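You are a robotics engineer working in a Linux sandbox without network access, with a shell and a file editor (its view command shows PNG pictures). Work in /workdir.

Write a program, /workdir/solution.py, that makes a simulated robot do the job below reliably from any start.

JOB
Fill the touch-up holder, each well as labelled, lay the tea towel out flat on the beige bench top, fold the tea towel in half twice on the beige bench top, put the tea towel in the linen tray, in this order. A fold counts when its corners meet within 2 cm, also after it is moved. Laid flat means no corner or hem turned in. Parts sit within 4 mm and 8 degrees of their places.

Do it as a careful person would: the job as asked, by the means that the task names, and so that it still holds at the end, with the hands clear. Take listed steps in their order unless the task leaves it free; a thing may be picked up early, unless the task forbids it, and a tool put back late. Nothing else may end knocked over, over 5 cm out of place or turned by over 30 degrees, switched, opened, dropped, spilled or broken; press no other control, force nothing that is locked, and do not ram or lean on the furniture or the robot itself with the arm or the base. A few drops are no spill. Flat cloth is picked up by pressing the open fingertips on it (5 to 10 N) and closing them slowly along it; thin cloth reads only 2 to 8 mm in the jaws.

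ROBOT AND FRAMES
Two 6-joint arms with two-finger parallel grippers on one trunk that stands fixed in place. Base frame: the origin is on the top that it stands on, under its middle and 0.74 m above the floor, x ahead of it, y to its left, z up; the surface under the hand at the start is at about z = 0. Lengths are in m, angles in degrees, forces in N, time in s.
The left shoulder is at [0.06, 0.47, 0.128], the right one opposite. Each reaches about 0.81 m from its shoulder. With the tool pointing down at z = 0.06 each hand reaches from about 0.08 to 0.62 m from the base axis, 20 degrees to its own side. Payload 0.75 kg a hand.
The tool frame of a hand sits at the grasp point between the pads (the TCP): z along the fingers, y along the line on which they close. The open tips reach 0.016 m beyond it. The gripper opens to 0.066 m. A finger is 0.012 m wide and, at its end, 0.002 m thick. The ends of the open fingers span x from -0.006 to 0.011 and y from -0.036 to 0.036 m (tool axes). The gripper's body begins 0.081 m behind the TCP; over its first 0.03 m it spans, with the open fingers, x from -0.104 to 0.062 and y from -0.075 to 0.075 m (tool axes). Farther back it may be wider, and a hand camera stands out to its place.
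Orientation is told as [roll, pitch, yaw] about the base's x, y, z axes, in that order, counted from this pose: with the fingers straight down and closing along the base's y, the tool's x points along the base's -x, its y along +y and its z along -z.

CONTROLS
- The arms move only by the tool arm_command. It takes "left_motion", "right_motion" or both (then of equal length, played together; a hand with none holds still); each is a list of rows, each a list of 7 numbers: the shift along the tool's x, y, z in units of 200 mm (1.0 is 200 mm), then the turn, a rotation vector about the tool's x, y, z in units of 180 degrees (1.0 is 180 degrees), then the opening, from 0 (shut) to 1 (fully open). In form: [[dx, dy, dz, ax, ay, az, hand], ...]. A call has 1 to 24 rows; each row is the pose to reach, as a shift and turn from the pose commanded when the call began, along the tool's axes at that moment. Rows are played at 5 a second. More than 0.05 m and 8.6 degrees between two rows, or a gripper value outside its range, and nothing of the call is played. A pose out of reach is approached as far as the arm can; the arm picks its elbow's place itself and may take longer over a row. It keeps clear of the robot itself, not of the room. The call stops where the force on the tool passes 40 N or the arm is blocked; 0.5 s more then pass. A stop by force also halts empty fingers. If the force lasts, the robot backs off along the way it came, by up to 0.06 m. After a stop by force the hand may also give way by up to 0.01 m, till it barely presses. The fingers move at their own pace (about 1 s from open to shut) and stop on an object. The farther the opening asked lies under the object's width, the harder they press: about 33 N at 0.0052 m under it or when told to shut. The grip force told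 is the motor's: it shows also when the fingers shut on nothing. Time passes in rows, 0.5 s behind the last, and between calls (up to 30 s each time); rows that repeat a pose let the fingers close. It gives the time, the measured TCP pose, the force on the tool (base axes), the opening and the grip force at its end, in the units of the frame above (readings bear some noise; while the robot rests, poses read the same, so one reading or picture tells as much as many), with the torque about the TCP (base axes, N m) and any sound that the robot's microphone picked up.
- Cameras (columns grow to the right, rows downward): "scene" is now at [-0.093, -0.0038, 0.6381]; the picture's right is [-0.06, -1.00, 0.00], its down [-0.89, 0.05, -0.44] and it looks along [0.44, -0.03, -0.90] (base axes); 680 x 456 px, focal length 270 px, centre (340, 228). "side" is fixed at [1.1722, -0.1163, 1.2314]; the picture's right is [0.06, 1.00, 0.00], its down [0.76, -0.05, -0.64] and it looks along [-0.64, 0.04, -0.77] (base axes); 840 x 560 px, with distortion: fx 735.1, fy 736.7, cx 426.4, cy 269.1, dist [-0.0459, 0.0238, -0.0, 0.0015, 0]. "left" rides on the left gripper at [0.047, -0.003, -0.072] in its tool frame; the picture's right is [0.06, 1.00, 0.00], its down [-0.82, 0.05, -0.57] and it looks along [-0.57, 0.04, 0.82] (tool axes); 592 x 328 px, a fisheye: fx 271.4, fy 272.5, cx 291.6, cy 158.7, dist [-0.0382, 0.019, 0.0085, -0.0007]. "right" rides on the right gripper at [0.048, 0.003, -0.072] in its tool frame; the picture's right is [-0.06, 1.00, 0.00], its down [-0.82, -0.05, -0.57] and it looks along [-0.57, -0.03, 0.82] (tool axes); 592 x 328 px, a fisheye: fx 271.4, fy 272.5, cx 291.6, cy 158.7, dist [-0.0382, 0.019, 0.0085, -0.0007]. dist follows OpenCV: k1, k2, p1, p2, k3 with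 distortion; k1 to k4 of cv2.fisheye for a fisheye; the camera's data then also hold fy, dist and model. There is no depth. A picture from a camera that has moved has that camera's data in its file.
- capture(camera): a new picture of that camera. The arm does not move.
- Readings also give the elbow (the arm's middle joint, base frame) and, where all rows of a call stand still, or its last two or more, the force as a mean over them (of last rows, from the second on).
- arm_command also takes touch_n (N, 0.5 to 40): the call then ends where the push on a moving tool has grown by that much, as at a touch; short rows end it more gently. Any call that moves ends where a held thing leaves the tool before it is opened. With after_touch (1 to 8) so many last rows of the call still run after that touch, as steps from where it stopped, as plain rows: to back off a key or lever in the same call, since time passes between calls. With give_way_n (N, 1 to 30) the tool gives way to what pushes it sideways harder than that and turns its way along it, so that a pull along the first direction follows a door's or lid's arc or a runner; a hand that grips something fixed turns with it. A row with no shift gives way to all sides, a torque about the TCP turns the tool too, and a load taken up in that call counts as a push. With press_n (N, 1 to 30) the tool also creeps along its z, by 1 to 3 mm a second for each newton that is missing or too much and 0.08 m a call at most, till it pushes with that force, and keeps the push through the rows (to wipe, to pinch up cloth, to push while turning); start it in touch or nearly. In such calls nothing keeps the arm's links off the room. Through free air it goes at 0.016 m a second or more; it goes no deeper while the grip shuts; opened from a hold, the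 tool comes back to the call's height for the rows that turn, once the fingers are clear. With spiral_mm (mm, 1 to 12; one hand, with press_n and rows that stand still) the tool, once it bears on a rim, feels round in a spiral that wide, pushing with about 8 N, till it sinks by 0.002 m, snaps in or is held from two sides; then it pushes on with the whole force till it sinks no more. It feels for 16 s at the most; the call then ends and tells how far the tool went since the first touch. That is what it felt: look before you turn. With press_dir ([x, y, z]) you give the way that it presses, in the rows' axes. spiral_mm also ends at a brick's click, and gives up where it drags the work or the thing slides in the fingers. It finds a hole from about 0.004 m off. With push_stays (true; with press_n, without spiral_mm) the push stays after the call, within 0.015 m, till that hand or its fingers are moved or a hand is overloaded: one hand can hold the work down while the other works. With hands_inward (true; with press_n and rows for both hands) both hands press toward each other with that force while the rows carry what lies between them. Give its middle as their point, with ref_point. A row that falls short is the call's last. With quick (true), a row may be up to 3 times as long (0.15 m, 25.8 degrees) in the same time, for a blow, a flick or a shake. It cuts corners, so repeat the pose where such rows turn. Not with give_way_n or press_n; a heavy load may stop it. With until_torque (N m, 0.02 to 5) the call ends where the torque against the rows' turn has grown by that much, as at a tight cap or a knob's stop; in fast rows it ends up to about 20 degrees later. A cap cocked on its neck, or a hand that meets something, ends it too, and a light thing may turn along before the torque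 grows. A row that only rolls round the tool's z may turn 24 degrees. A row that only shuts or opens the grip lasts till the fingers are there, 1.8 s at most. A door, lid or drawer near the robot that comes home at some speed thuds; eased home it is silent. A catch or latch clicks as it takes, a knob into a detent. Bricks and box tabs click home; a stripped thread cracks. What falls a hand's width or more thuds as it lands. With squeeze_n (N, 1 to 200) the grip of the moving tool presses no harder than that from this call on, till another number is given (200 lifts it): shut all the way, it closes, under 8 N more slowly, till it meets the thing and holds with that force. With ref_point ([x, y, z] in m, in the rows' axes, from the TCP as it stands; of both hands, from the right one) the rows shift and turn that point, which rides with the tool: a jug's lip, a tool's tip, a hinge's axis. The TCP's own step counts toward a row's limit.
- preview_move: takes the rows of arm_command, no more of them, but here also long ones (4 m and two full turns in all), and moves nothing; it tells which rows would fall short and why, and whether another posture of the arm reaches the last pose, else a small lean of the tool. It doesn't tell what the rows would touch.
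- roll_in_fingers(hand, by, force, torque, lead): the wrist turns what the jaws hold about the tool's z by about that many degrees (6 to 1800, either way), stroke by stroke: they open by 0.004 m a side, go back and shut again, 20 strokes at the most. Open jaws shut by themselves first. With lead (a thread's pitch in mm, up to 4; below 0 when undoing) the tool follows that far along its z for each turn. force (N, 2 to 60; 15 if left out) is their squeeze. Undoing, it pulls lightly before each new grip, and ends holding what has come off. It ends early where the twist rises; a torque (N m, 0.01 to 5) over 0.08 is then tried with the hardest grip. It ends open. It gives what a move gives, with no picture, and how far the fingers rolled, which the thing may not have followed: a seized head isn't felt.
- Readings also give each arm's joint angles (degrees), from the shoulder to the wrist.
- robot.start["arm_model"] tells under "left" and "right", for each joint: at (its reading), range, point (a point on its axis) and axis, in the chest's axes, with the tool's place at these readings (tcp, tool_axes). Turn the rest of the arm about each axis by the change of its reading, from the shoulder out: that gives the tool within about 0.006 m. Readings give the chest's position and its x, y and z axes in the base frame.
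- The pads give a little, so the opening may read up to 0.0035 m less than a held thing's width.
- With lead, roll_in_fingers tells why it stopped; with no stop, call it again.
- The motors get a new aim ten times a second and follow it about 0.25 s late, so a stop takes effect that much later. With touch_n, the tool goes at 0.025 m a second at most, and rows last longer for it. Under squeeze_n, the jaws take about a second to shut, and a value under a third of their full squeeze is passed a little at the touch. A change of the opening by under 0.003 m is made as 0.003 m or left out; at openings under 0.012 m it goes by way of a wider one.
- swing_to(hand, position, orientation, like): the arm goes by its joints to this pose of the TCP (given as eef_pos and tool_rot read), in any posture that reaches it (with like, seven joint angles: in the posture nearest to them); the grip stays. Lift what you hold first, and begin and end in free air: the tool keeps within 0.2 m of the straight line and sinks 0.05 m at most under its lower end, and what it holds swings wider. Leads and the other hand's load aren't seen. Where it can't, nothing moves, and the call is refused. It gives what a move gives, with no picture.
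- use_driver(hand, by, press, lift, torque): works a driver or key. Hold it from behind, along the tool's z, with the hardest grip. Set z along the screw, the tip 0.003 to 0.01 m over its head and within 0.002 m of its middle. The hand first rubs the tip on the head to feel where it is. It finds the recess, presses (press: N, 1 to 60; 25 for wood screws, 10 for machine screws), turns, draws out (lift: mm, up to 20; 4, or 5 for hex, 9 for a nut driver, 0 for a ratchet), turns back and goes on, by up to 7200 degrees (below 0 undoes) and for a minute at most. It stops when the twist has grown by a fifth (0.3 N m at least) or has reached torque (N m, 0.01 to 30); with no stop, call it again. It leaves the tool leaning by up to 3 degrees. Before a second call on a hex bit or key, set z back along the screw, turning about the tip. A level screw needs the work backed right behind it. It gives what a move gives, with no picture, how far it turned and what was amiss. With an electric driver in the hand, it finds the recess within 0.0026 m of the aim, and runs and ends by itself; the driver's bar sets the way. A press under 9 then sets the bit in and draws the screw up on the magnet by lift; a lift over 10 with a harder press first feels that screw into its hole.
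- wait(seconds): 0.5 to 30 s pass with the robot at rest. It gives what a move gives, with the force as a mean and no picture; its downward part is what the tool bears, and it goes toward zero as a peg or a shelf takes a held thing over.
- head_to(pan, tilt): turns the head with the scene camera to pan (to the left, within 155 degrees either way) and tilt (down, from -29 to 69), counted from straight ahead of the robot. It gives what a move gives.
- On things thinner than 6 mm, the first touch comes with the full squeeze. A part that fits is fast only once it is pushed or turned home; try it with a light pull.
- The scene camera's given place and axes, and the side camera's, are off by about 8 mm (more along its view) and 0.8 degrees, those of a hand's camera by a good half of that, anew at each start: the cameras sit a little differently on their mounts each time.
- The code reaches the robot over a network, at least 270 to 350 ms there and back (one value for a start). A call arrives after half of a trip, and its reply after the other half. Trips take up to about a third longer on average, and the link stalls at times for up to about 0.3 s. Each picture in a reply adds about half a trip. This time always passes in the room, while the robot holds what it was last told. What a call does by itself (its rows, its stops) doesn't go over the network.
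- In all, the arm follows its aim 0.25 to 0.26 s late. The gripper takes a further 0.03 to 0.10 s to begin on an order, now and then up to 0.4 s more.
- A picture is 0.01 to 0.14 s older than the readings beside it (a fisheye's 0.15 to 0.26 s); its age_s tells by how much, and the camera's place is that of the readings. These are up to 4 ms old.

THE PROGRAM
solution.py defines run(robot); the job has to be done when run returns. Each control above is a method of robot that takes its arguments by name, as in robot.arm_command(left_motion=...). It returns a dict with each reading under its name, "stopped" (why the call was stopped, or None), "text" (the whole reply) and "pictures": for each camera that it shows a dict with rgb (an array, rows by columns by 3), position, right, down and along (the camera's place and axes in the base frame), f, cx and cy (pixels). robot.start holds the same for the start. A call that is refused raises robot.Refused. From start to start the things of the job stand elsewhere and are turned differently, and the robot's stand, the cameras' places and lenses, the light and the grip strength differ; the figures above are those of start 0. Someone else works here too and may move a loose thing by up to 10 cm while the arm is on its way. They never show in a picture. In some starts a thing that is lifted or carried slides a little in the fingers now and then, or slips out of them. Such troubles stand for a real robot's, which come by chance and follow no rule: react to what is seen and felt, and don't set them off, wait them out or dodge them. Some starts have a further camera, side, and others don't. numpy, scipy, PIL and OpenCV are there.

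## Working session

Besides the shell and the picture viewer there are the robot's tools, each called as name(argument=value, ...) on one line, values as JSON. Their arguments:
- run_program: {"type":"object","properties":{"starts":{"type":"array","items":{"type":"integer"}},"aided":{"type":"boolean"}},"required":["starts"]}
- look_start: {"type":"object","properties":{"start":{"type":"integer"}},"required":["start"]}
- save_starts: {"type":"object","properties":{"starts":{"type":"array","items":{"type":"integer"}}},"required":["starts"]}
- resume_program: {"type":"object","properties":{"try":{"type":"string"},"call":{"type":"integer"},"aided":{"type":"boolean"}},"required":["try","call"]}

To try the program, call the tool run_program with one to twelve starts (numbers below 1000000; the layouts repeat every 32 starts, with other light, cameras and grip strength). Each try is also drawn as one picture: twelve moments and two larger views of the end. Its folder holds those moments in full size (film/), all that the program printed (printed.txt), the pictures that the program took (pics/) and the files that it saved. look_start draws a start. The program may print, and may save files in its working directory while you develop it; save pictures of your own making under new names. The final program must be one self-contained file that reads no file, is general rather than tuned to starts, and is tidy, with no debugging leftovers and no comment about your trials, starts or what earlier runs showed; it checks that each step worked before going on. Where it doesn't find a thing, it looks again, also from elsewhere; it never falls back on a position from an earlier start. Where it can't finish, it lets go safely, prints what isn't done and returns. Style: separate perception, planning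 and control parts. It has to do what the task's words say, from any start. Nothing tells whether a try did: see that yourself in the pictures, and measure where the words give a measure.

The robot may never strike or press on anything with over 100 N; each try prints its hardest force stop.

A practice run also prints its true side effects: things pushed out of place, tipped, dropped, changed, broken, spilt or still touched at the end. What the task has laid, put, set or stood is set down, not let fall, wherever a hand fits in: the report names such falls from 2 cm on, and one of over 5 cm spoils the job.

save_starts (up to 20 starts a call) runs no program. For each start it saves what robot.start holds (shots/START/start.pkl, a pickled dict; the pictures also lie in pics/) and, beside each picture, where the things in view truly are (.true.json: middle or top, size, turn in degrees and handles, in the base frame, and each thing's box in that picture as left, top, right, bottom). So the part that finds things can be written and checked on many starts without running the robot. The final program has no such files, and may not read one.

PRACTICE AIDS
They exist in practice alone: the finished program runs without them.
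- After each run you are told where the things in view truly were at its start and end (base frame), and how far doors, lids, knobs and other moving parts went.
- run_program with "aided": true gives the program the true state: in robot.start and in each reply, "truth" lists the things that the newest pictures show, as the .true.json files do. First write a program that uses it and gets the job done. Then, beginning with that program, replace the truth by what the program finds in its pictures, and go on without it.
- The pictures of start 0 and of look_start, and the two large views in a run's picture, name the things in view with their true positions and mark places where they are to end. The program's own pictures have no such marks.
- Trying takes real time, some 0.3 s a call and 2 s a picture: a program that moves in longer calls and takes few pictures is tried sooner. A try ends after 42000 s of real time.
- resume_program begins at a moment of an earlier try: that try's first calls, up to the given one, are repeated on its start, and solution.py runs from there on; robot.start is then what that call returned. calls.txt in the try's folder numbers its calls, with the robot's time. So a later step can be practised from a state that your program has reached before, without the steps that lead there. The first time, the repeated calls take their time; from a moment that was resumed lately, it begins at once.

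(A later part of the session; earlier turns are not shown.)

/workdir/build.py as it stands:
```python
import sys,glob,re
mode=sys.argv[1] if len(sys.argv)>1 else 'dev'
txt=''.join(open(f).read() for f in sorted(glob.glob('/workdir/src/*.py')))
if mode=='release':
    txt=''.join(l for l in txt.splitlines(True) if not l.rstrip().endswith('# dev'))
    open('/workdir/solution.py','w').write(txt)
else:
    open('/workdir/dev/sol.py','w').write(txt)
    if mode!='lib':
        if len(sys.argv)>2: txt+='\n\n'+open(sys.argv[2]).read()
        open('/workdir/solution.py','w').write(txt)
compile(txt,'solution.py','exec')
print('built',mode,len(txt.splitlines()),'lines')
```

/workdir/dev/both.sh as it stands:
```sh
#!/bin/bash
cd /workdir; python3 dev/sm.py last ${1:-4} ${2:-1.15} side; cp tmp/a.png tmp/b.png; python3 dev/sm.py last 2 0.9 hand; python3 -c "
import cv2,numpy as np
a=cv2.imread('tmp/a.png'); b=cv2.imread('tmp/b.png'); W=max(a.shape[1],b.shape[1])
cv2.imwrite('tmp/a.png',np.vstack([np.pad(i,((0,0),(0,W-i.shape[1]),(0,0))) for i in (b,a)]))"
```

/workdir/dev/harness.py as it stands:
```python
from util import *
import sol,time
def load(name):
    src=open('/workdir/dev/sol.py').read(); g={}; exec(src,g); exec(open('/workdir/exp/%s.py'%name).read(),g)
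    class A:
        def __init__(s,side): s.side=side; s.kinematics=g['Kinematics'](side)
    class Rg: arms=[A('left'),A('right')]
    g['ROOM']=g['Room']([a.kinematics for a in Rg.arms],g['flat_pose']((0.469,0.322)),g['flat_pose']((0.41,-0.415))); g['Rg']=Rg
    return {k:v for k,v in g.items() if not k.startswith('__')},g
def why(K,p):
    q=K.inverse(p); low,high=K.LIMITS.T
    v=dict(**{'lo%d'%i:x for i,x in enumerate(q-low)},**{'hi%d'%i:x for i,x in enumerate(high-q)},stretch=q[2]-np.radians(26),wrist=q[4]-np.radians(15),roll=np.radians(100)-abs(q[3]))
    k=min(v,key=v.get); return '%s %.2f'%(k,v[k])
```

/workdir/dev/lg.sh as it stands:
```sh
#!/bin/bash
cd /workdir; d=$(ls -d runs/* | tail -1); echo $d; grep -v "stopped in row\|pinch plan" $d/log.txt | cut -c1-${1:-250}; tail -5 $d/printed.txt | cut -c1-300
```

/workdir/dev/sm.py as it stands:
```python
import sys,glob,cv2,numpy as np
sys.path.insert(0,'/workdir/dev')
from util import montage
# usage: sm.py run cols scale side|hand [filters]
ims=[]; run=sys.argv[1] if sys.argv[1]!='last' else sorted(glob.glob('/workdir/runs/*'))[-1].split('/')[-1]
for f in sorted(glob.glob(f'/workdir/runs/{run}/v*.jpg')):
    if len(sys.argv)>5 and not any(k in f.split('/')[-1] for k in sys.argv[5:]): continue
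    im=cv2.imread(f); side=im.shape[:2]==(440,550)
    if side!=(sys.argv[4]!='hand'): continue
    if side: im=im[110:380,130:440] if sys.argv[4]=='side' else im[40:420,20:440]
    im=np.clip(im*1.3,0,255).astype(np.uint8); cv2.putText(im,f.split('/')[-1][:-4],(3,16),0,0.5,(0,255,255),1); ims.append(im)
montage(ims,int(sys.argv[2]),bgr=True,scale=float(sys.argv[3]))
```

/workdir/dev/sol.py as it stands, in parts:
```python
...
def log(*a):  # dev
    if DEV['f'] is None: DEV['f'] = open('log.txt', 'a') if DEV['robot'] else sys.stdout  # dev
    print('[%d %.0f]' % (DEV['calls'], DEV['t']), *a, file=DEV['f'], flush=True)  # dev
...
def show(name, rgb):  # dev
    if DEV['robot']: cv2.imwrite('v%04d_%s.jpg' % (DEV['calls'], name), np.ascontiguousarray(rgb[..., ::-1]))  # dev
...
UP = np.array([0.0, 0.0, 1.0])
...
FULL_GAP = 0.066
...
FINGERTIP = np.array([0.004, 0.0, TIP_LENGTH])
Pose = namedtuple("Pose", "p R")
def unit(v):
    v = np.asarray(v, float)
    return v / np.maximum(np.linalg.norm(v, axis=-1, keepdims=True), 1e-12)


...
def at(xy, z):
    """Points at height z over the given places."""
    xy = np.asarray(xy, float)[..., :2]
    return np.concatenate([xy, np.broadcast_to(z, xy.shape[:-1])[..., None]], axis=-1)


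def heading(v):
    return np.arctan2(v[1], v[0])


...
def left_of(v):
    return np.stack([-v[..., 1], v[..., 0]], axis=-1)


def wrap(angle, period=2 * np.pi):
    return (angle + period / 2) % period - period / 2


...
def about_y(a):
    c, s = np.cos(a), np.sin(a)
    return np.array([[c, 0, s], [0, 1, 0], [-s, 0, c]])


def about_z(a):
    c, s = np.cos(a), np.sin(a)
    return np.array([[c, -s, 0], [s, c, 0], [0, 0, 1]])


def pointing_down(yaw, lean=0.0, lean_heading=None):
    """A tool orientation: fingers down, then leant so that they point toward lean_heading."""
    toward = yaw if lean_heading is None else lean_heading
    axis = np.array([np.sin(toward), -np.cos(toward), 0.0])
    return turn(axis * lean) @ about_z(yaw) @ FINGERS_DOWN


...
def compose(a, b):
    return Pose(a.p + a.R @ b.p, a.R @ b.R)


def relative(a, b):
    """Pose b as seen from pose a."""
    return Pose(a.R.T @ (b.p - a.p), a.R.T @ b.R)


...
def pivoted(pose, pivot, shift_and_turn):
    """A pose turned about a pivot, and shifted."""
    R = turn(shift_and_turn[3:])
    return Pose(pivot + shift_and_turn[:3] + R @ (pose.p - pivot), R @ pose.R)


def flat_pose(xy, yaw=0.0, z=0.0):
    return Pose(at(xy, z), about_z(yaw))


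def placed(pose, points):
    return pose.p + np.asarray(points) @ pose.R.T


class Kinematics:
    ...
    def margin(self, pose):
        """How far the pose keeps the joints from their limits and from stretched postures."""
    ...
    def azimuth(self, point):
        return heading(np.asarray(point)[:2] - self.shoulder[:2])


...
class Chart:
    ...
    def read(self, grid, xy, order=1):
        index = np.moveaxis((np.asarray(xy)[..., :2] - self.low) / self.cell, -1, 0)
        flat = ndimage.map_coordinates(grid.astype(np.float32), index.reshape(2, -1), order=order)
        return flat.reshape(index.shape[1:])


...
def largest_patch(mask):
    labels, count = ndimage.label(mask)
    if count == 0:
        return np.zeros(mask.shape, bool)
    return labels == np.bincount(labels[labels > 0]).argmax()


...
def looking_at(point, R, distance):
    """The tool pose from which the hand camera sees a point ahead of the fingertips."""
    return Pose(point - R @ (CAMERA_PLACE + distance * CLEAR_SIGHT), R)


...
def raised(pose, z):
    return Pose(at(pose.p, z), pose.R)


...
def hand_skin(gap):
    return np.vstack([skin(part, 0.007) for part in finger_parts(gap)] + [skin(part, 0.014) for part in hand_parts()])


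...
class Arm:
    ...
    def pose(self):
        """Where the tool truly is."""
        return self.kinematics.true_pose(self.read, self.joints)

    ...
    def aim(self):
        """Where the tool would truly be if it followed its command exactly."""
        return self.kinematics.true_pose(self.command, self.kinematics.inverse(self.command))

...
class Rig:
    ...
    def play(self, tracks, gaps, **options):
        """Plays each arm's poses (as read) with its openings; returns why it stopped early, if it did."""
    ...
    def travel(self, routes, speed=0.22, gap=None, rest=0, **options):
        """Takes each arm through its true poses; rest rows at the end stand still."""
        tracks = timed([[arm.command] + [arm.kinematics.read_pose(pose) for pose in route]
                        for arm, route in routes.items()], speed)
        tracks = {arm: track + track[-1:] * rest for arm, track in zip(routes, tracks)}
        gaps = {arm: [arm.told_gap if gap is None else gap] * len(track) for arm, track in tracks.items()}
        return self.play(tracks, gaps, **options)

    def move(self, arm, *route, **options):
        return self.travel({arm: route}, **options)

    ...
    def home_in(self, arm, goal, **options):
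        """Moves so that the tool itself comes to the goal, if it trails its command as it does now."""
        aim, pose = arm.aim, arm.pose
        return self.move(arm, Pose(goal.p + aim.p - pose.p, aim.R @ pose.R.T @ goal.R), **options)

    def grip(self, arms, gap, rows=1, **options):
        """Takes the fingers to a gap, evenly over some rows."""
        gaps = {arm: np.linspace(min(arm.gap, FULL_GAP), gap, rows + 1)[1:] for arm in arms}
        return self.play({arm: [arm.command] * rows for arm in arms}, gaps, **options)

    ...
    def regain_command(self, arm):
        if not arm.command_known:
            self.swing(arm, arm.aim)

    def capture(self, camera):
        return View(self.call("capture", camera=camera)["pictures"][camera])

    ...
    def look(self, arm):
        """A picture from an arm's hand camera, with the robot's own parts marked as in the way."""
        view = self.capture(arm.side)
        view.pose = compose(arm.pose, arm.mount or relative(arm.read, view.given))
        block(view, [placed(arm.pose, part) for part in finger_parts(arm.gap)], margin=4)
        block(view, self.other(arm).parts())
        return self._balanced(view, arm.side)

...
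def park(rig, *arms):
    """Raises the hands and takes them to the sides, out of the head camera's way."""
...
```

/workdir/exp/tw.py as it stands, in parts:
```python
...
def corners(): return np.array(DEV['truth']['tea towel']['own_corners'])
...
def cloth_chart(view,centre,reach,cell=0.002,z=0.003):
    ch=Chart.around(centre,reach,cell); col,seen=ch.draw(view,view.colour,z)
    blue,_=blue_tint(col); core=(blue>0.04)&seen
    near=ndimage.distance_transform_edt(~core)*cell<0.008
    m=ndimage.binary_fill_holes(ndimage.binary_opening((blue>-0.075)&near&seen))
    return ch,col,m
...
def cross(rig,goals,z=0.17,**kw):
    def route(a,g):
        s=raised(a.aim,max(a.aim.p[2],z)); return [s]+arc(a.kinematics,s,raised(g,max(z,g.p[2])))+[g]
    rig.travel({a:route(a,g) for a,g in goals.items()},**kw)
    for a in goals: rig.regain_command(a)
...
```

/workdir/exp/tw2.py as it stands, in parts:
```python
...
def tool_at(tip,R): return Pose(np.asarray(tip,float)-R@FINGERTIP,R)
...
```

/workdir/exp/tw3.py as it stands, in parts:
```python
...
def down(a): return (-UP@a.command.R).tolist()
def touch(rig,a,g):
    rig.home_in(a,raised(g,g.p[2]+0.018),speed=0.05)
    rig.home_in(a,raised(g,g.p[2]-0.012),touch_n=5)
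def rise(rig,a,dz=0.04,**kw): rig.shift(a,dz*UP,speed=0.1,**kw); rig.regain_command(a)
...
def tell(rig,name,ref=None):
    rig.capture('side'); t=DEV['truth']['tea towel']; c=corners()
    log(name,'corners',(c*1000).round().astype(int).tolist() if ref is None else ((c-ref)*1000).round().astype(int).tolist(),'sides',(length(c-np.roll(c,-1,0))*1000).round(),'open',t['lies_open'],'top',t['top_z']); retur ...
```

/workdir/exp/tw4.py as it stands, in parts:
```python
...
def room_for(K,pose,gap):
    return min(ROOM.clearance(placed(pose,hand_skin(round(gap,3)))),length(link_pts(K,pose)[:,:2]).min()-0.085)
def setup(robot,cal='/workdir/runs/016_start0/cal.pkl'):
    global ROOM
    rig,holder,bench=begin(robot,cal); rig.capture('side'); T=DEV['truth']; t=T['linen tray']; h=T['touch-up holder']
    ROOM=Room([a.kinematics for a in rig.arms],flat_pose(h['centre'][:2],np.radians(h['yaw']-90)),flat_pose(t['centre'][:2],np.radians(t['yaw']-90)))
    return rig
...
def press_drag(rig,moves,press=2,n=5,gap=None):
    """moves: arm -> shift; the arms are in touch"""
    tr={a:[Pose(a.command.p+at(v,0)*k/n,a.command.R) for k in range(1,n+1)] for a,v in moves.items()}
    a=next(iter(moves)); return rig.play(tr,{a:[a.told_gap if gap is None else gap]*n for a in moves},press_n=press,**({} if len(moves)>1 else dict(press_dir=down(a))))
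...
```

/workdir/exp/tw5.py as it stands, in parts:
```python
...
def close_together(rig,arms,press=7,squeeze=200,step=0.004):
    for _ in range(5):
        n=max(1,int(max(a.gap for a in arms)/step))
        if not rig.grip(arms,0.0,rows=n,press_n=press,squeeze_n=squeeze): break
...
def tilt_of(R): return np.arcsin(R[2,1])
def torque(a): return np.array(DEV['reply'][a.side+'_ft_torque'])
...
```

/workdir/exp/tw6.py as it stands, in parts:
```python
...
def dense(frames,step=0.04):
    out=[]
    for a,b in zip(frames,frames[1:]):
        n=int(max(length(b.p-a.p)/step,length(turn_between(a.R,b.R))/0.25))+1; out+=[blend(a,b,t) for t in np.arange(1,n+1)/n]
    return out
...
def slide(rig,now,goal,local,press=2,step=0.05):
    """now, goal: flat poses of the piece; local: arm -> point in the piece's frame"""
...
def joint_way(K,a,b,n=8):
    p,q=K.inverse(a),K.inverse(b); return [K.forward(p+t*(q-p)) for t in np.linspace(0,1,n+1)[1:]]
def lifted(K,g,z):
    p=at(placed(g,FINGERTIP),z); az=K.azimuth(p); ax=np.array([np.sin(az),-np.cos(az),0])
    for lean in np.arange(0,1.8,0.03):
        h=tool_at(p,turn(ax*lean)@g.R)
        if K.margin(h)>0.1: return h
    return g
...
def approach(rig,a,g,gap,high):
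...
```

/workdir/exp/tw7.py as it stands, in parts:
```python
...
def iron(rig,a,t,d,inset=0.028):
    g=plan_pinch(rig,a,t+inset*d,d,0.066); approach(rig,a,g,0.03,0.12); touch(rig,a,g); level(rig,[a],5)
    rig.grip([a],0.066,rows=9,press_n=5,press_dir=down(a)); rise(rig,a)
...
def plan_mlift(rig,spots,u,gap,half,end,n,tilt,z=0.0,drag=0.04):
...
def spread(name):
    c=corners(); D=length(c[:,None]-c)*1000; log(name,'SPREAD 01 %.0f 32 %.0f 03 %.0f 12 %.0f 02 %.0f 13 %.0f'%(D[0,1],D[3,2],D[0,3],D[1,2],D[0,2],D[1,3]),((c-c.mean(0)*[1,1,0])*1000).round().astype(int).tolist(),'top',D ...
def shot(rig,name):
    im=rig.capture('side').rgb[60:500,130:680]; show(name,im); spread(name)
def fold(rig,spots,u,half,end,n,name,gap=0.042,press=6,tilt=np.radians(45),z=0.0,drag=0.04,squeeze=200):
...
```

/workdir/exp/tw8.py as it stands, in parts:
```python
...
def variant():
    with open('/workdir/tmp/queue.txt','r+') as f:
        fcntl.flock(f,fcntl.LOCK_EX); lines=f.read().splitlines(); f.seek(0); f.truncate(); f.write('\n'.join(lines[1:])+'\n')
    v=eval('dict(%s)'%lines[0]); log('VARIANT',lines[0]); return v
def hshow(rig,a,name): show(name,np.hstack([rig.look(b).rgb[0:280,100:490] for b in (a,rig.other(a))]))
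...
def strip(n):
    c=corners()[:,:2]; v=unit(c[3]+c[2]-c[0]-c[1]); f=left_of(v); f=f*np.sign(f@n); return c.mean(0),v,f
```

```bash
cd /workdir; dev/lg.sh; dev/both.sh 4 1.1
```

```text
runs/044_start0
[2 0] VARIANT inset=0.071,gap=0.042,trace=1
[3 0]    plan cost 0.06 margin 0.12 [0. 0.]
[3 0]    route room 0.157 apart 0.389
[13 776]    level right 0.77/2.13/7 -0.13/-1.23/4 0.48/1.54/15 -0.74/-1.12/2 0.58/1.47/14 -0.44/-0.32/1 at [ 0.2658 -0.0337  0.0032]
[16 791]    closed 0.0024 [1.2 3.4 0.6]
[17 791]   after pinch corners [[-16, 11, 0], [-15, 15, -1], [18, -33, -1], [2, -10, 0]] sides [  9. 374.  30. 408.] open 0.46 top 0.031
[19 794]    gap 0.0022
[22 801] f2hang SPREAD 01 68 32 40 03 119 12 58 02 122 13 55 [[-34, -68, 3], [-9, -5, 5], [11, 41, 34], [32, 31, 1]] top 0.229
[24 801]    tip [0.2521 0.18   0.2185]
[26 804]      tip s,z -320.0 177.0 corners behind [-92. -28.  41.   8.] aside [ 32.   6.  -9. -36.] z [1. 3. 3. 1.]
[28 806]      tip s,z -292.0 171.0 corners behind [-65.   0.  64.  36.] aside [ 32.   6. -12. -36.] z [3. 3. 3. 1.]
[30 808]      tip s,z -263.0 165.0 corners behind [-35.  29.  87.  65.] aside [ 33.   7. -17. -35.] z [4. 3. 6. 1.]
[32 810]      tip s,z -235.0 157.0 corners behind [-10.  54. 104.  95.] aside [ 32.   6. -21. -34.] z [ 3.  3. 10.  1.]
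[34 812]      tip s,z -209.0 152.0 corners behind [  0.  64. 115. 111.] aside [ 31.   7. -23. -30.] z [ 4.  3. 14.  1.]
[36 813]      tip s,z -179.0 145.0 corners behind [ 12.  75. 123. 138.] aside [ 32.   8. -27. -24.] z [ 4.  3. 14.  1.]
[38 815]      tip s,z -159.0 129.0 corners behind [ 30.  93. 137. 158.] aside [ 32.   6. -27. -22.] z [ 3.  3. 15.  1.]
[40 817]      tip s,z -140.0 112.0 corners behind [ 46. 108. 147. 181.] aside [ 30.   3. -31. -16.] z [ 2.  3. 15.  1.]
[42 819]      tip s,z -120.0 95.0 corners behind [ 62. 125. 157. 202.] aside [ 28.   5. -32. -10.] z [ 1.  3. 16.  1.]
[44 820]      tip s,z -100.0 77.0 corners behind [ 74. 140. 166. 222.] aside [ 26.   8. -31.   5.] z [ 1.  5. 14.  1.]
[46 822]      tip s,z -81.0 61.0 corners behind [ 81. 146. 172. 239.] aside [ 25.  10. -30.  25.] z [ 2. 10. 15.  1.]
[48 824]      tip s,z -61.0 45.0 corners behind [ 89. 152. 177. 248.] aside [ 25.  12. -28.  49.] z [ 2. 13. 17.  1.]
[50 826]      tip s,z -41.0 32.0 corners behind [ 94. 157. 181. 248.] aside [ 25.  17. -25.  71.] z [ 2. 14. 20.  1.]
[52 828]      tip s,z -26.0 24.0 corners behind [ 96. 159. 181. 245.] aside [ 25.  20. -24.  82.] z [ 2. 14. 22.  1.]
[54 830]      tip s,z -13.0 17.0 corners behind [ 97. 160. 181. 242.] aside [ 25.  22. -22.  91.] z [ 2. 14. 22.  1.]
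[56 832]      tip s,z -3.0 12.0 corners behind [ 96. 159. 180. 238.] aside [ 25.  22. -22.  97.] z [ 2. 14. 22.  1.]
[56 832]    tip [ 0.2511 -0.1474  0.0116]
[57 832] f2down SPREAD 01 64 32 134 03 160 12 50 02 99 13 110 [[6, -73, 2], [9, -10, 14], [53, 12, 22], [-66, 70, 1]] top 0.054
[63 840] f2 SPREAD 01 64 32 134 03 160 12 50 02 99 13 110 [[6, -73, 2], [9, -10, 14], [53, 12, 22], [-66, 70, 1]] top 0.053
```

```bash
cd /workdir; ls -la tmp/a.png; cat tmp/queue.txt
```

```text
-rw-r--r-- 1 agent agent 1166758 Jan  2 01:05 tmp/a.png
inset=0.04,gap=0.042
inset=0.06,gap=0.06
```

View /workdir/tmp/a.png

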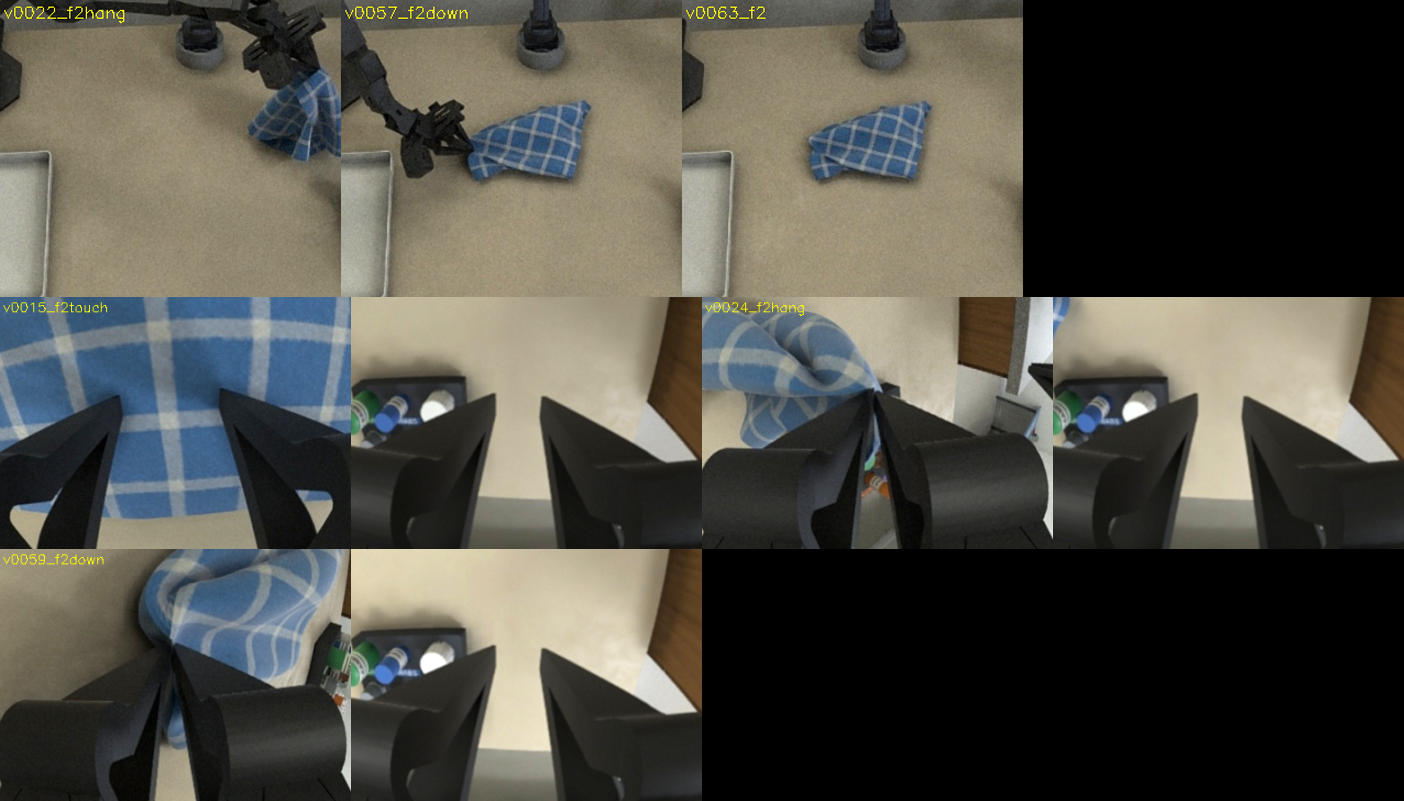

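```bash
cd /workdir; cat >> exp/tw8.py <<'EOF'
def level(rig,arms,press=6,most=7,guess=0.0):
    a=arms[0]; lo,hi=None,None; step=0.0; hist=[]; push=np.radians(0.35)
    for k in range(most):
        c=a.command; axis=unit(np.cross(c.R[:,1],UP)); goal=pivoted(c,placed(c,FINGERTIP),np.r_[0,0,0,axis*step])
        rig.play({a:[goal]*3},{a:[a.told_gap]*3},press_n=press,press_dir=down(a),push_stays=True)
        axis=unit(np.cross(a.pose.R[:,1],UP)); tilt=tilt_of(a.pose.R); cop=-(torque(a)@axis)/max(a.force[2],3)/(a.gap/2)
        hist.append('%.2f/%.2f/%.0f'%(np.degrees(tilt),cop,a.force[2]))
        if abs(cop)<0.5 and a.force[2]>0.5*press and abs(tilt-guess)<0.02: break
        if a.force[2]<=0.5*press and abs(cop)<0.5: step=0.0; continue
        if cop>0: hi=tilt
        else: lo=tilt
        if lo is not None and hi is not None: step=-np.sign(cop)*np.clip(abs(hi-lo)/2,0.002,0.008)
        else: step=-np.sign(cop)*max((tilt-guess)*np.sign(cop)+0.5*push,push*(1+0.5*k))
    log('   level',a.side,*hist,'at',tip(a))
def peek(rig,a,p,name,lean=1.0,far=0.13,toward=None):
    K=a.kinematics; az=K.azimuth(p) if toward is None else toward
    for l in np.arange(lean,0,-0.05):
        g=looking_at(np.array(p,float),pointing_down(az,l,az),far)
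        g=raised(g,g.p[2]+max(0,0.012-placed(g,hand_skin(0.066))[:,2].min()))
        if K.margin(g)>0.05 and room_for(K,g,0.066)>0.008: break
    s=lifted(K,a.aim,0.12); e=raised(g,max(g.p[2],0.12))
    rig.move(a,s,*joint_way(K,s,e),g,gap=FULL_GAP,rest=2); show(name,rig.look(a).rgb[0:280,0:592]); rig.move(a,e)
EOF
cat > exp/e31.py <<'EOF'
exec(open('/workdir/exp/tw8.py').read())
def run(robot):
    rig=setup(robot); L,R=rig.arms; LAY.update(hang_tilt=0.3)
    c=tell(rig,'start')
    for a,i in ((R,1),(L,2)): iron(rig,a,c[i,:2],bis(c,i))
    park(rig,L,R); c=tell(rig,'ironed')[:,:2]; shot(rig,'ironed')
    v=unit(c[3]-c[0]); f=-left_of(v); n=np.array([-1.0,0.0])
    fold(rig,[(c[3]+c[2])/2-0.014*v,(c[0]+c[1])/2+0.014*v],f,0.1475,np.array([0.21,-0.03]),n,'f1')
    m,v,f=strip(n); now=flat_pose(m+0.071*f,heading(v))
    slide(rig,now,flat_pose((0.31,-0.02),np.pi-0.001),{L:np.array([0.15,0.03]),R:np.array([-0.16,-0.03])}); park(rig,L,R); shot(rig,'turned')
    m,v,f=strip(np.array([0,-1.0])); c=corners()[:,:2]; hem=max((c[0]+c[3])/2,(c[1]+c[2])/2,key=lambda p:p@f); LAY.update(hang_tilt=1.0,shallow=0.13,dip=0.04,drag=0.015,trace=1)
    fold(rig,[hem+0.012*f,m+(0.142-0.012)*f],v,0.2175,np.array([0.20,-0.01]),n,'f2',z=0.002,tilt=np.radians(30),gap=0.048,press=8)
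    c=corners().mean(0); peek(rig,L,[0.30,c[1],0.01],'peekL'); park(rig,L); peek(rig,R,[0.22,c[1]-0.1,0.01],'peekR'); park(rig,R)
EOF
cat > dev/t32.py <<'EOF'
from harness import *
d,g=load('tw8'); globals().update(d); LAY.update(hang_tilt=1.0,shallow=0.13,dip=0.04,drag=0.015); A=np.array
for tilt in (30,25):
 for e in ((0.20,-0.01),(0.18,-0.01),(0.22,-0.01)):
  for k in (0.6,1.0):
    LAY['hang_tilt']=k; print(tilt,e,k)
    try: plan_mlift(Rg,[A([0.31,0.039]),A([0.31,-0.079])],A([1.0,0]),0.048,0.2175,A(e),A([-1.0,0]),np.radians(tilt),0.002)
    except Trouble: print('no')
EOF
cd dev; python3 t32.py | grep -v options
```

```text
30 (0.2, -0.01) 0.6
no
30 (0.2, -0.01) 1.0
no
30 (0.18, -0.01) 0.6
[0 0]    plan cost 1.10 apart 0.028 [0.091 0.026 0.027] [0.067 0.037 0.027] [array([ 30., -90.]), array([30., 90.])]
30 (0.18, -0.01) 1.0
[0 0]    plan cost 1.10 apart 0.028 [0.096 0.026 0.027] [0.071 0.037 0.027] [array([ 30., -90.]), array([30., 90.])]
30 (0.22, -0.01) 0.6
no
30 (0.22, -0.01) 1.0
no
25 (0.2, -0.01) 0.6
no
25 (0.2, -0.01) 1.0
no
25 (0.18, -0.01) 0.6
no
25 (0.18, -0.01) 1.0
no
25 (0.22, -0.01) 0.6
no
25 (0.22, -0.01) 1.0
no
```

```bash
cd /workdir; sed -i 's/np.array(\[0.20,-0.01\]),n,.f2./np.array([0.178,-0.01]),n,"f2"/' exp/e31.py; python3 build.py dev exp/e31.py
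```

```text
built dev 1676 lines
```

resume_program(try="runs/031_start0", call=371, aided=true)

```text
start 0: the program ran to its end; ended at 934 s after 154 calls; force stops 0; side effects: none; picture: runs/045_start0/film.png
truly, at the start (base frame, m): cleaner bottle middle [0.035, 0.133, 0.053], turned -175.0 degrees; swab tube middle [0.122, 0.154, 0.043], turned -133.0 degrees; cavity paint pot middle [0.221, 0.215, 0.03], turned 92.0 degrees; primer pot middle [0.304, 0.379, 0.03], turned -76.0 degrees; thinner bottle middle [0.389, 0.181, 0.04], turned 47.0 degrees; polish jar middle [0.181, 0.385, 0.028], turned 116.0 degrees; grease pot middle [0.268, 0.461, 0.028], turned -78.0 degrees; brush tube middle [0.024, 0.278, 0.043], turned 170.0 degrees; sanding paste pot middle [0.326, 0.313, 0.028], turned -26.0 degrees; tea towel middle [0.434, -0.061, 0.021], its own corners [[0.446, -0.108, 0.002], [0.314, -0.132, 0.01], [0.495, 0.01, 0.03], [0.559, -0.116, 0.001]], 22% lying open; beige bench top top [0.26, -0.02, 0.0], turned 90.0 degrees; tray top [0.41, -0.415, 0.004], turned 90.0 degrees; touch-up holder middle [0.475, 0.32, 0.016], turned 90.0 degrees; linen tray middle [0.41, -0.415, 0.015], turned 90.0 degrees
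truly, at the end (base frame, m): cleaner bottle middle [0.403, 0.261, 0.059], turned -161.0 degrees; swab tube middle [0.402, 0.322, 0.049], turned -78.0 degrees; cavity paint pot middle [0.402, 0.383, 0.036], turned 136.0 degrees; primer pot middle [0.464, 0.262, 0.036], turned -83.0 degrees; thinner bottle middle [0.463, 0.321, 0.046], turned 38.0 degrees; polish jar middle [0.465, 0.382, 0.034], turned 139.0 degrees; grease pot middle [0.525, 0.261, 0.034], turned -100.0 degrees; brush tube middle [0.526, 0.321, 0.049], turned -106.0 degrees; sanding paste pot middle [0.526, 0.382, 0.034], turned -5.0 degrees; tea towel middle [0.278, 0.193, 0.008], its own corners [[0.369, 0.174, 0.004], [0.372, 0.173, 0.005], [0.359, 0.179, 0.001], [0.36, 0.172, 0.002]], 17% lying open; beige bench top top [0.26, -0.02, 0.0], turned 90.0 degrees; tray top [0.41, -0.415, 0.004], turned 90.0 degrees; linen tray middle [0.41, -0.415, 0.015], turned 90.0 degrees; touch-up holder middle [0.469, 0.322, 0.016], turned 90.0 degrees; steel parts dish middle [0.12, 0.81, 0.191], turned 90.0 degrees
```

```bash
cd /workdir; dev/lg.sh 200 | grep -v "route room\|slide\|options"; dev/both.sh 4 1.1
```

```text
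runs/045_start0
[3 0] start corners [[160, -235, 1], [444, -228, 4], [447, 193, 1], [159, 196, 2]] sides [284. 421. 288. 431.] open 1.0 top 0.012
[3 0]    plan right [ 0.424  -0.2084] dev/lean/roll [ 0.  0. 10.] room 0.036 apart 0.223
[9 699]    level right 0.16/0.56/5 -0.04/0.24/8 at [ 0.4236 -0.208   0.0032]
[12 704]    plan left [0.427  0.1734] dev/lean/roll [ 0. -5. -7.] room 0.011 apart 0.218
[18 713]    level left 0.03/-1.08/9 0.23/-0.15/4 at [0.4293 0.1719 0.0006]
[24 725] ironed corners [[166, -230, 1], [459, -231, 5], [462, 204, 1], [169, 201, 2]] sides [293. 435. 293. 431.] open 0.99 top 0.007
[25 725] ironed SPREAD 01 293 32 293 03 431 12 435 02 525 13 520 [[-148, -216, 1], [145, -217, 5], [148, 218, 1], [-145, 215, 2]] top 0.007
[26 725]    plan cost 0.08 apart 0.250 [0.603 0.036 0.021] [0.531 0.052 0.021] [array([  0., -90.]), array([ 0., 90.])]
[32 741]    level left 0.57/1.27/7 0.36/-0.23/6 at [0.3187 0.1844 0.0004]
[37 749]    level right -0.47/-1.13/8 -0.18/0.86/5 -0.17/-0.05/10 at [ 0.3135 -0.2155  0.003 ]
[40 753]    closed [(0.0025, array([ 2. , -4. ,  0.5])), (0.0021, array([1. , 1.6, 2.7]))]
[41 753]   after pinch corners [[22, -6, 0], [-17, -4, 0], [-16, -2, 0], [19, -1, 0]] sides [254. 437. 258. 436.] open 0.88 top 0.019
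[44 758]    gaps 0.0025 0.0021
[49 767]    pull [0.402 0.405 0.409 0.412] [ 3.6  6.4  8.9 11.7]
[50 767] f1hang SPREAD 01 22 32 18 03 432 12 436 02 437 13 431 [[-11, -218, 25], [11, -216, 20], [9, 220, 20], [-9, 214, 15]] top 0.162
[52 767]    tips [0.4438 0.1745 0.1446] [ 0.4433 -0.2377  0.148 ]
[53 773]    tips [0.2107 0.1754 0.0096] [ 0.2082 -0.2382  0.0116]
[54 773] f1down SPREAD 01 5 32 4 03 431 12 436 02 435 13 432 [[-3, -216, 4], [-1, -217, 9], [2, 219, 3], [2, 215, 1]] top 0.024
[62 788] f1 SPREAD 01 4 32 4 03 428 12 432 02 432 13 428 [[-1, -215, 3], [2, -215, 7], [-1, 217, 3], [-1, 213, 1]] top 0.009
[80 827] turned SPREAD 01 5 32 2 03 432 12 435 02 434 13 433 [[216, -15, 2], [217, -13, 6], [-217, 14, 2], [-215, 15, 1]] top 0.008
[81 827]    plan cost 1.10 apart 0.028 [0.099 0.024 0.027] [0.074 0.035 0.027] [array([ 30., -94.]), array([30., 86.])]
[87 844]    level left 0.89/1.24/3 0.76/0.16/11 at [0.3224 0.0223 0.0023]
[91 850]    level right -0.81/-1.18/5 -0.27/0.18/9 at [ 0.3142 -0.0832  0.0055]
[94 856]    closed [(0.0057, array([ 4.9, -7.8, -0. ])), (0.004, array([4.5, 8.5, 3.4]))]
[95 856]   after pinch corners [[-14, 0, 0], [-14, 0, 0], [24, -6, 1], [22, -7, 0]] sides [  5. 397.   2. 396.] open 0.45 top 0.027
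[98 860]    gaps 0.0053 0.004
[102 869]    pull [0.105 0.109 0.112] [2.8 4.7 8. ]
[103 869] f2hang SPREAD 01 15 32 3 03 5 12 20 02 8 13 19 [[2, -2, 12], [6, 9, 21], [-5, -4, 10], [-2, -3, 9]] top 0.228
[105 869]    tips [0.4984 0.0468 0.2136] [ 0.4938 -0.0651  0.215 ]
[107 872]      tip s,z -306.0 185.0 corners behind [19. 28.  7. 12.] z [1. 1. 1. 1.]
[109 874]      tip s,z -280.0 178.0 corners behind [41. 53. 32. 38.] z [1. 1. 1. 4.]
[111 875]      tip s,z -254.0 171.0 corners behind [46. 76. 45. 51.] z [1. 1. 1. 5.]
[113 877]      tip s,z -227.0 164.0 corners behind [72. 98. 68. 74.] z [ 1. 10.  1.  7.]
[115 879]      tip s,z -201.0 156.0 corners behind [83. 83. 75. 81.] z [3. 4. 1. 1.]
[117 881]      tip s,z -174.0 150.0 corners behind [96. 96. 88. 94.] z [3. 4. 1. 1.]
[119 883]      tip s,z -154.0 132.0 corners behind [116. 116. 108. 114.] z [3. 5. 1. 1.]
[121 885]      tip s,z -134.0 115.0 corners behind [136. 137. 128. 134.] z [3. 5. 1. 1.]
[123 886]      tip s,z -115.0 100.0 corners behind [150. 150. 142. 147.] z [3. 5. 1. 1.]
[125 888]      tip s,z -96.0 87.0 corners behind [160. 161. 152. 158.] z [3. 5. 1. 1.]
[127 890]      tip s,z -77.0 76.0 corners behind [170. 170. 161. 167.] z [3. 5. 1. 1.]
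[129 892]      tip s,z -58.0 58.0 corners behind [181. 182. 173. 179.] z [3. 5. 1. 1.]
[131 894]      tip s,z -39.0 40.0 corners behind [192. 192. 183. 189.] z [3. 5. 1. 1.]
[133 896]      tip s,z -25.0 29.0 corners behind [196. 197. 188. 193.] z [3. 5. 1. 1.]
[135 897]      tip s,z -11.0 18.0 corners behind [201. 202. 192. 198.] z [3. 5. 1. 1.]
[137 899]      tip s,z -4.0 12.0 corners behind [202. 202. 194. 199.] z [3. 5. 1. 2.]
[137 899]    tips [0.1838 0.0475 0.0102] [ 0.1793 -0.0666  0.0133]
[138 899] f2down SPREAD 01 4 32 6 03 10 12 12 02 10 13 13 [[3, 3, 3], [3, 6, 5], [-5, -2, 1], [0, -6, 2]] top 0.028
[146 914] f2 SPREAD 01 3 32 7 03 9 12 15 02 12 13 12 [[4, -1, 4], [7, -2, 5], [-6, 5, 1], [-5, -3, 2]] top 0.028
```

View /workdir/tmp/a.png

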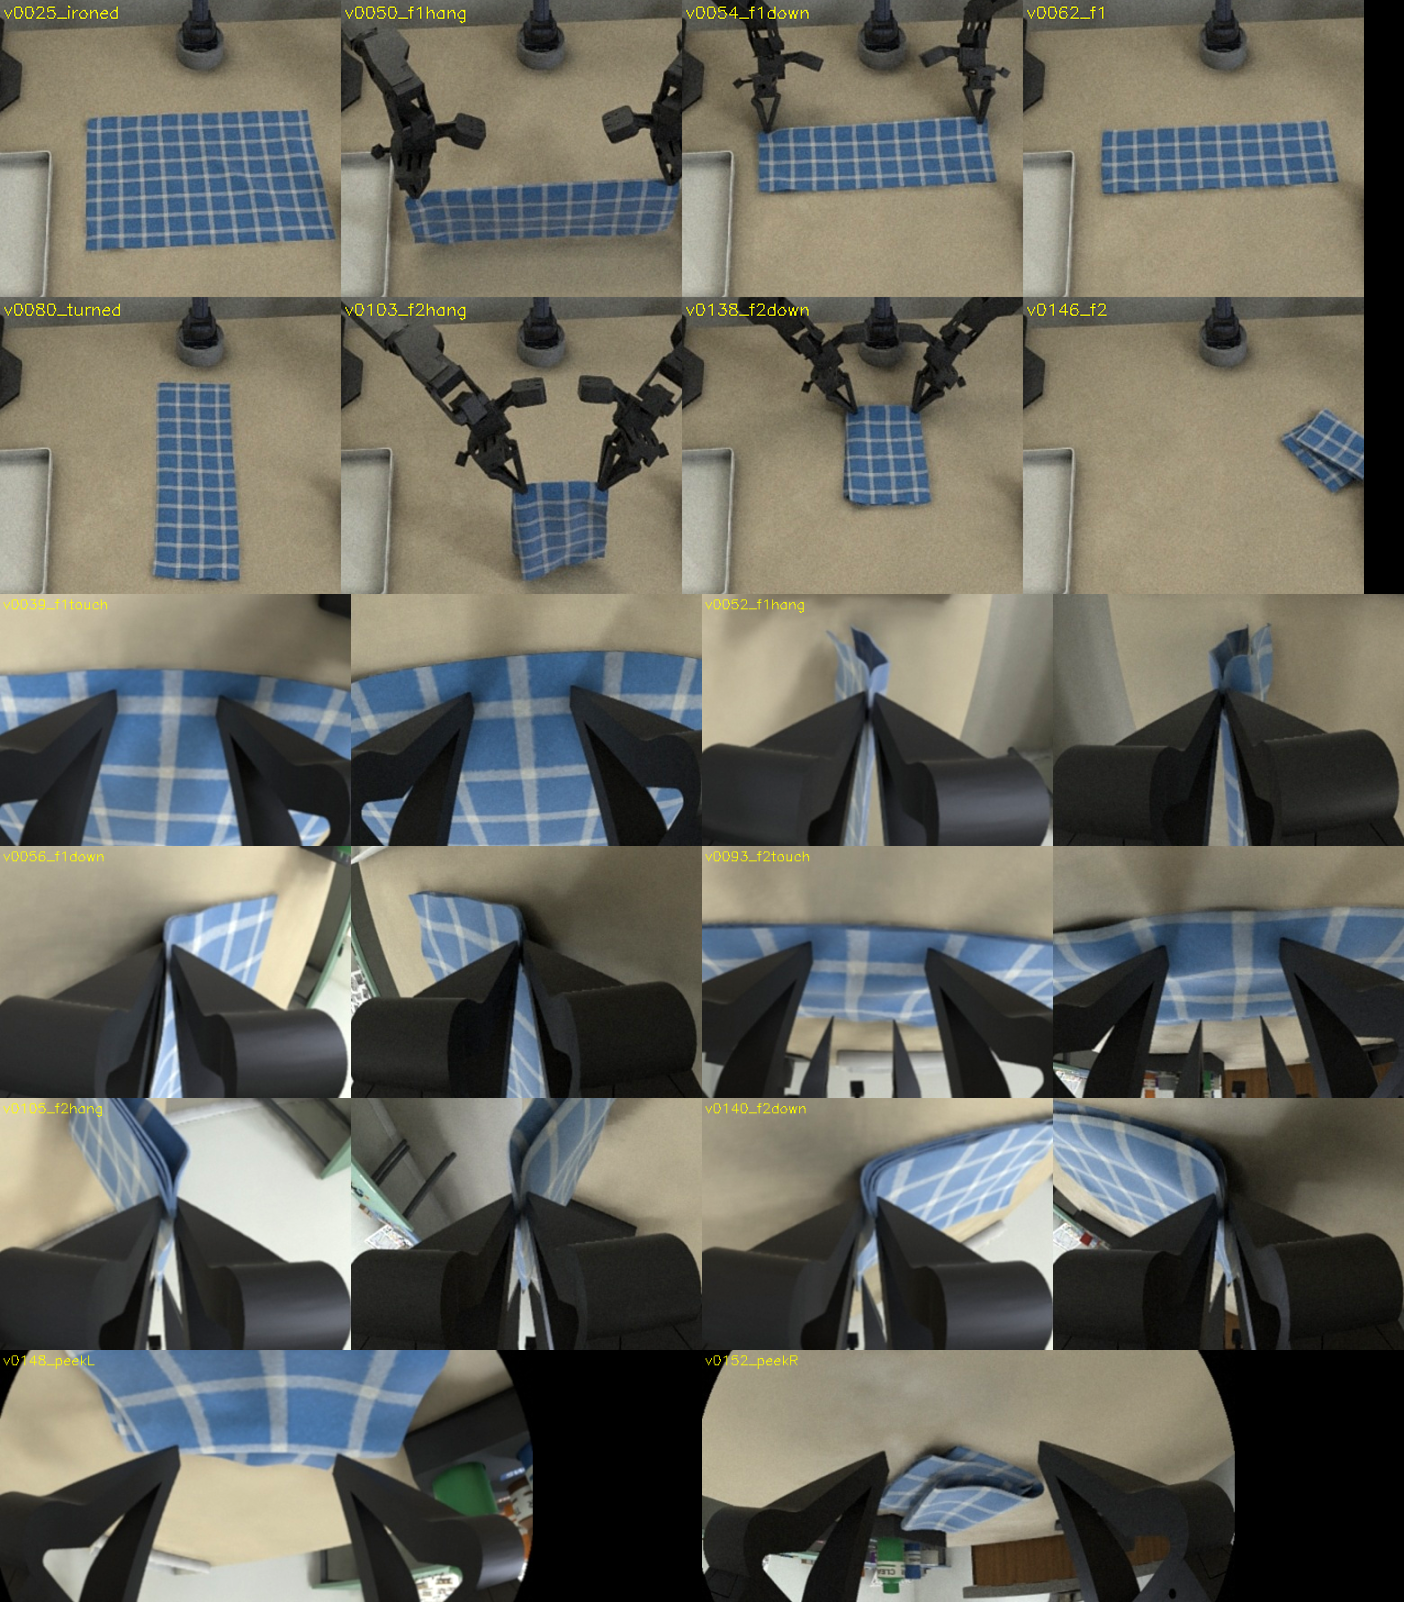

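```bash
cd /workdir; tail -12 runs/045_start0/calls.txt
```

```text
514 906.8 s arm_command
515 910.6 s arm_command
516 914.5 s arm_command
517 914.9 s capture
518 918.8 s arm_command
519 919.2 s capture
520 920.6 s arm_command
521 923.3 s arm_command
522 928.4 s arm_command
523 928.7 s capture
524 930.1 s arm_command
525 934.0 s arm_command
```

```bash
cd /workdir; cat > exp/tw9.py <<'EOF'
exec(open('/workdir/exp/tw8.py').read())
def release2(rig,n,gap=0.04):
    for a in rig.arms: rig.regain_command(a)
    rig.travel({a:[Pose(a.aim.p+0.010*UP,a.aim.R)] for a in rig.arms},speed=0.01,gap=gap)
    rig.travel({a:[Pose(a.aim.p-0.035*a.aim.R[:,2]+at(0.008*n,0),a.aim.R),Pose(a.aim.p-0.08*a.aim.R[:,2]+0.03*UP,a.aim.R)] for a in rig.arms},speed=0.05)
def spine_from_above(rig,a,guess,n,name):
    K=a.kinematics; R=pointing_down(heading(n)-np.pi/2 if abs(wrap(heading(n)-np.pi/2-K.azimuth(guess)))<np.pi/2 else heading(n)+np.pi/2)
    g=looking_at(at(guess,0.0),R,0.17); s=lifted(K,a.aim,0.12); rig.move(a,s,*joint_way(K,s,raised(g,0.13)),g,gap=FULL_GAP,rest=2); rig.regain_command(a)
    v=rig.look(a); show(name,v.rgb[0:280]); ch,col,m=cloth_chart(v,guess,0.12,0.001,z=0.008); P=ch.places[largest_patch(m)]-guess
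    s,t=P@n,P@left_of(n); front=np.array([s[abs(t-k)<0.004].max(initial=-1) for k in np.arange(-0.06,0.061,0.02)]); near=s>front[3]-0.04
    log('   spine front',(front*1000).round(),'sides',(t[near].min()*1000).round(),(t[near].max()*1000).round())
    return front
def tray_frames(tray,n,L,tilt,end=0.105):
    rim=tray.p[:2]-0.147*n; F=lambda s,z,t: Pose(at(rim+s*n,z),about_z(heading(n))@about_y(t))
    out=[F(-0.05,L+0.05,tilt),F(-0.045,L+0.016,tilt),F(0.02,L+0.008,tilt)]
    for ang,r in ((70,L-0.03),(55,L-0.045),(40,L-0.055),(25,L-0.04)): out.append(F(r*np.cos(np.radians(ang)),0.03+r*np.sin(np.radians(ang)),tilt))
    return out+[F(L+0.01,0.045,tilt),F(0.147+end,0.016,tilt)]
def carry(rig,spot,n,V):
    a=rig.right; K=a.kinematics; gap=V['gap']; tilt=np.radians(V.get('tilt',0)); rig.capture('side'); c0=corners()
    yaw=heading(n)+np.pi/2; yaw+=np.pi*(abs(wrap(yaw-K.azimuth(spot)))>np.pi/2)
    base=Pose(at(spot,0),about_z(heading(n)))
    if V['mode']=='edge':
        g=tool_at(at(spot+(V['off']-gap/2)*n,0.003),pointing_down(yaw)); s=np.sign(g.R[:2,1]@n); guess=-s*np.arcsin(V.get('thick',0.004)/gap)
        g=pivoted(g,placed(g,FINGERTIP),np.r_[0,0,0,unit(np.cross(g.R[:,1],UP))*guess]); log('   guess',np.degrees(guess),np.degrees(tilt_of(g.R)))
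        approach(rig,a,g,gap,0.12); touch(rig,a,g); level(rig,[a],V['press'],guess=guess); hshow(rig,a,'touch'); close_together(rig,[a],V['press'])
    else:
        R=pointing_down(yaw,tilt,heading(-n)); low=R[:,1]*np.sign(R[:2,1]@n)*gap/2; G=lambda s,z: tool_at(at(spot+s*n,z)-low,R)
        approach(rig,a,G(0.02,0.0),gap,0.12); touch(rig,a,G(0.02,0.0)); rig.grip([a],gap,rows=3,press_n=2,press_dir=down(a)); hshow(rig,a,'touch'); log('   low tip',tip(a)+low)
        v=(G(-V['deep'],0).p-a.pose.p)*[1,1,0]; press_drag(rig,{a:v},press=2,n=8); log('   low tip',tip(a)+low); hshow(rig,a,'under'); tell(rig,'  scooped',c0)
        rig.play({a:[Pose(a.command.p+k/8*low,a.command.R) for k in range(1,9)]},{a:np.linspace(gap,0,9)[1:]}); rig.grip([a],0.0,rows=3)
    log('   closed',a.gap,tip(a)); tell(rig,'  after pinch',c0); hshow(rig,a,'closed')
    base=Pose(at(tip(a),0),about_z(heading(n))@about_y(tilt)); rel=relative(base,a.pose); rise(rig,a,0.03,rest=2); log('   gap',a.gap)
    def follow(frames,**kw): return rig.move(a,*[compose(f,rel) for f in frames],**kw)
    t2=np.radians(V.get('tilt2',20)); F=lambda p,t: Pose(np.array(p),about_z(heading(n))@about_y(t)); x,y=base.p[:2]
    follow(dense([raised(base,0.03),F([x+0.06,y,0.12],t2),F([x+0.15,y,0.20],t2),F([x+0.19,y,0.26],t2)]),speed=0.1,rest=4); shot(rig,'hang'); hshow(rig,a,'hang'); t=tip(a); log('   hang',((corners()-t)*1000).round().tolist())
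    fr=tray_frames(ROOM.tray,np.array([-1.0,0]),V.get('L',0.2),t2)
    follow(dense([F([x+0.19,y,0.26],t2),fr[0]]),speed=0.12,rest=4)
    for f in fr[1:]:
        rig.home_in(a,compose(f,rel),speed=0.07); rig.capture('side'); t=tip(a); c=corners()
        log('     tip',(t*1000).round(),'corners x',(c[:,0]*1000).round(),'y',(c[:,1]*1000).round(),'z',(c[:,2]*1000).round())
        if f is fr[4]: wide(rig,'rim')
    wide(rig,'down'); rig.move(a,Pose(a.aim.p+0.01*UP,a.aim.R),speed=0.01,gap=0.04); rig.move(a,Pose(a.aim.p-0.04*a.aim.R[:,2],a.aim.R),Pose(a.aim.p+0.12*UP,a.aim.R),speed=0.05)
    rig.move(a,tool_at([0.33,-0.2,0.16],a.aim.R)); wide(rig,'end')
def wide(rig,name):
    im=rig.capture('side').rgb[60:500,130:680]; im=np.pad(im,((0,0),(130,0),(0,0)))[:,:550]; show(name,im); spread(name)
EOF
cat > exp/e32.py <<'EOF'
exec(open('/workdir/exp/tw9.py').read())
def run(robot):
    rig=setup(robot); L,R=rig.arms; V=variant(); n=np.array([-1.0,0.0]); mid=(tip(L)+tip(R))[:2]/2; log(tip(L),tip(R))
    release2(rig,n); shot(rig,'free'); park(rig,L,R); shot(rig,'f2')
    if V.get('peek'): peek(rig,L,[0.20,mid[1]+0.05,0.01],'peekL',toward=-np.pi/2,far=0.11); park(rig,L)
    front=spine_from_above(rig,R,mid,n,'above'); side=V['side']
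    carry(rig,mid+np.interp(-side,np.arange(-0.06,0.061,0.02),front)*n+[0,side],n,V)
EOF
printf "peek=1,mode='edge',side=0.015,gap=0.044,off=0.005,press=8\nmode='scoop',side=0.015,gap=0.04,tilt=35,deep=0.015\n" > tmp/queue.txt
python3 build.py dev exp/e32.py; sed -n 508,510p runs/045_start0/calls.txt
```

```text
built dev 1670 lines
508 899.2 s capture
509 899.8 s capture
510 900.3 s capture
```

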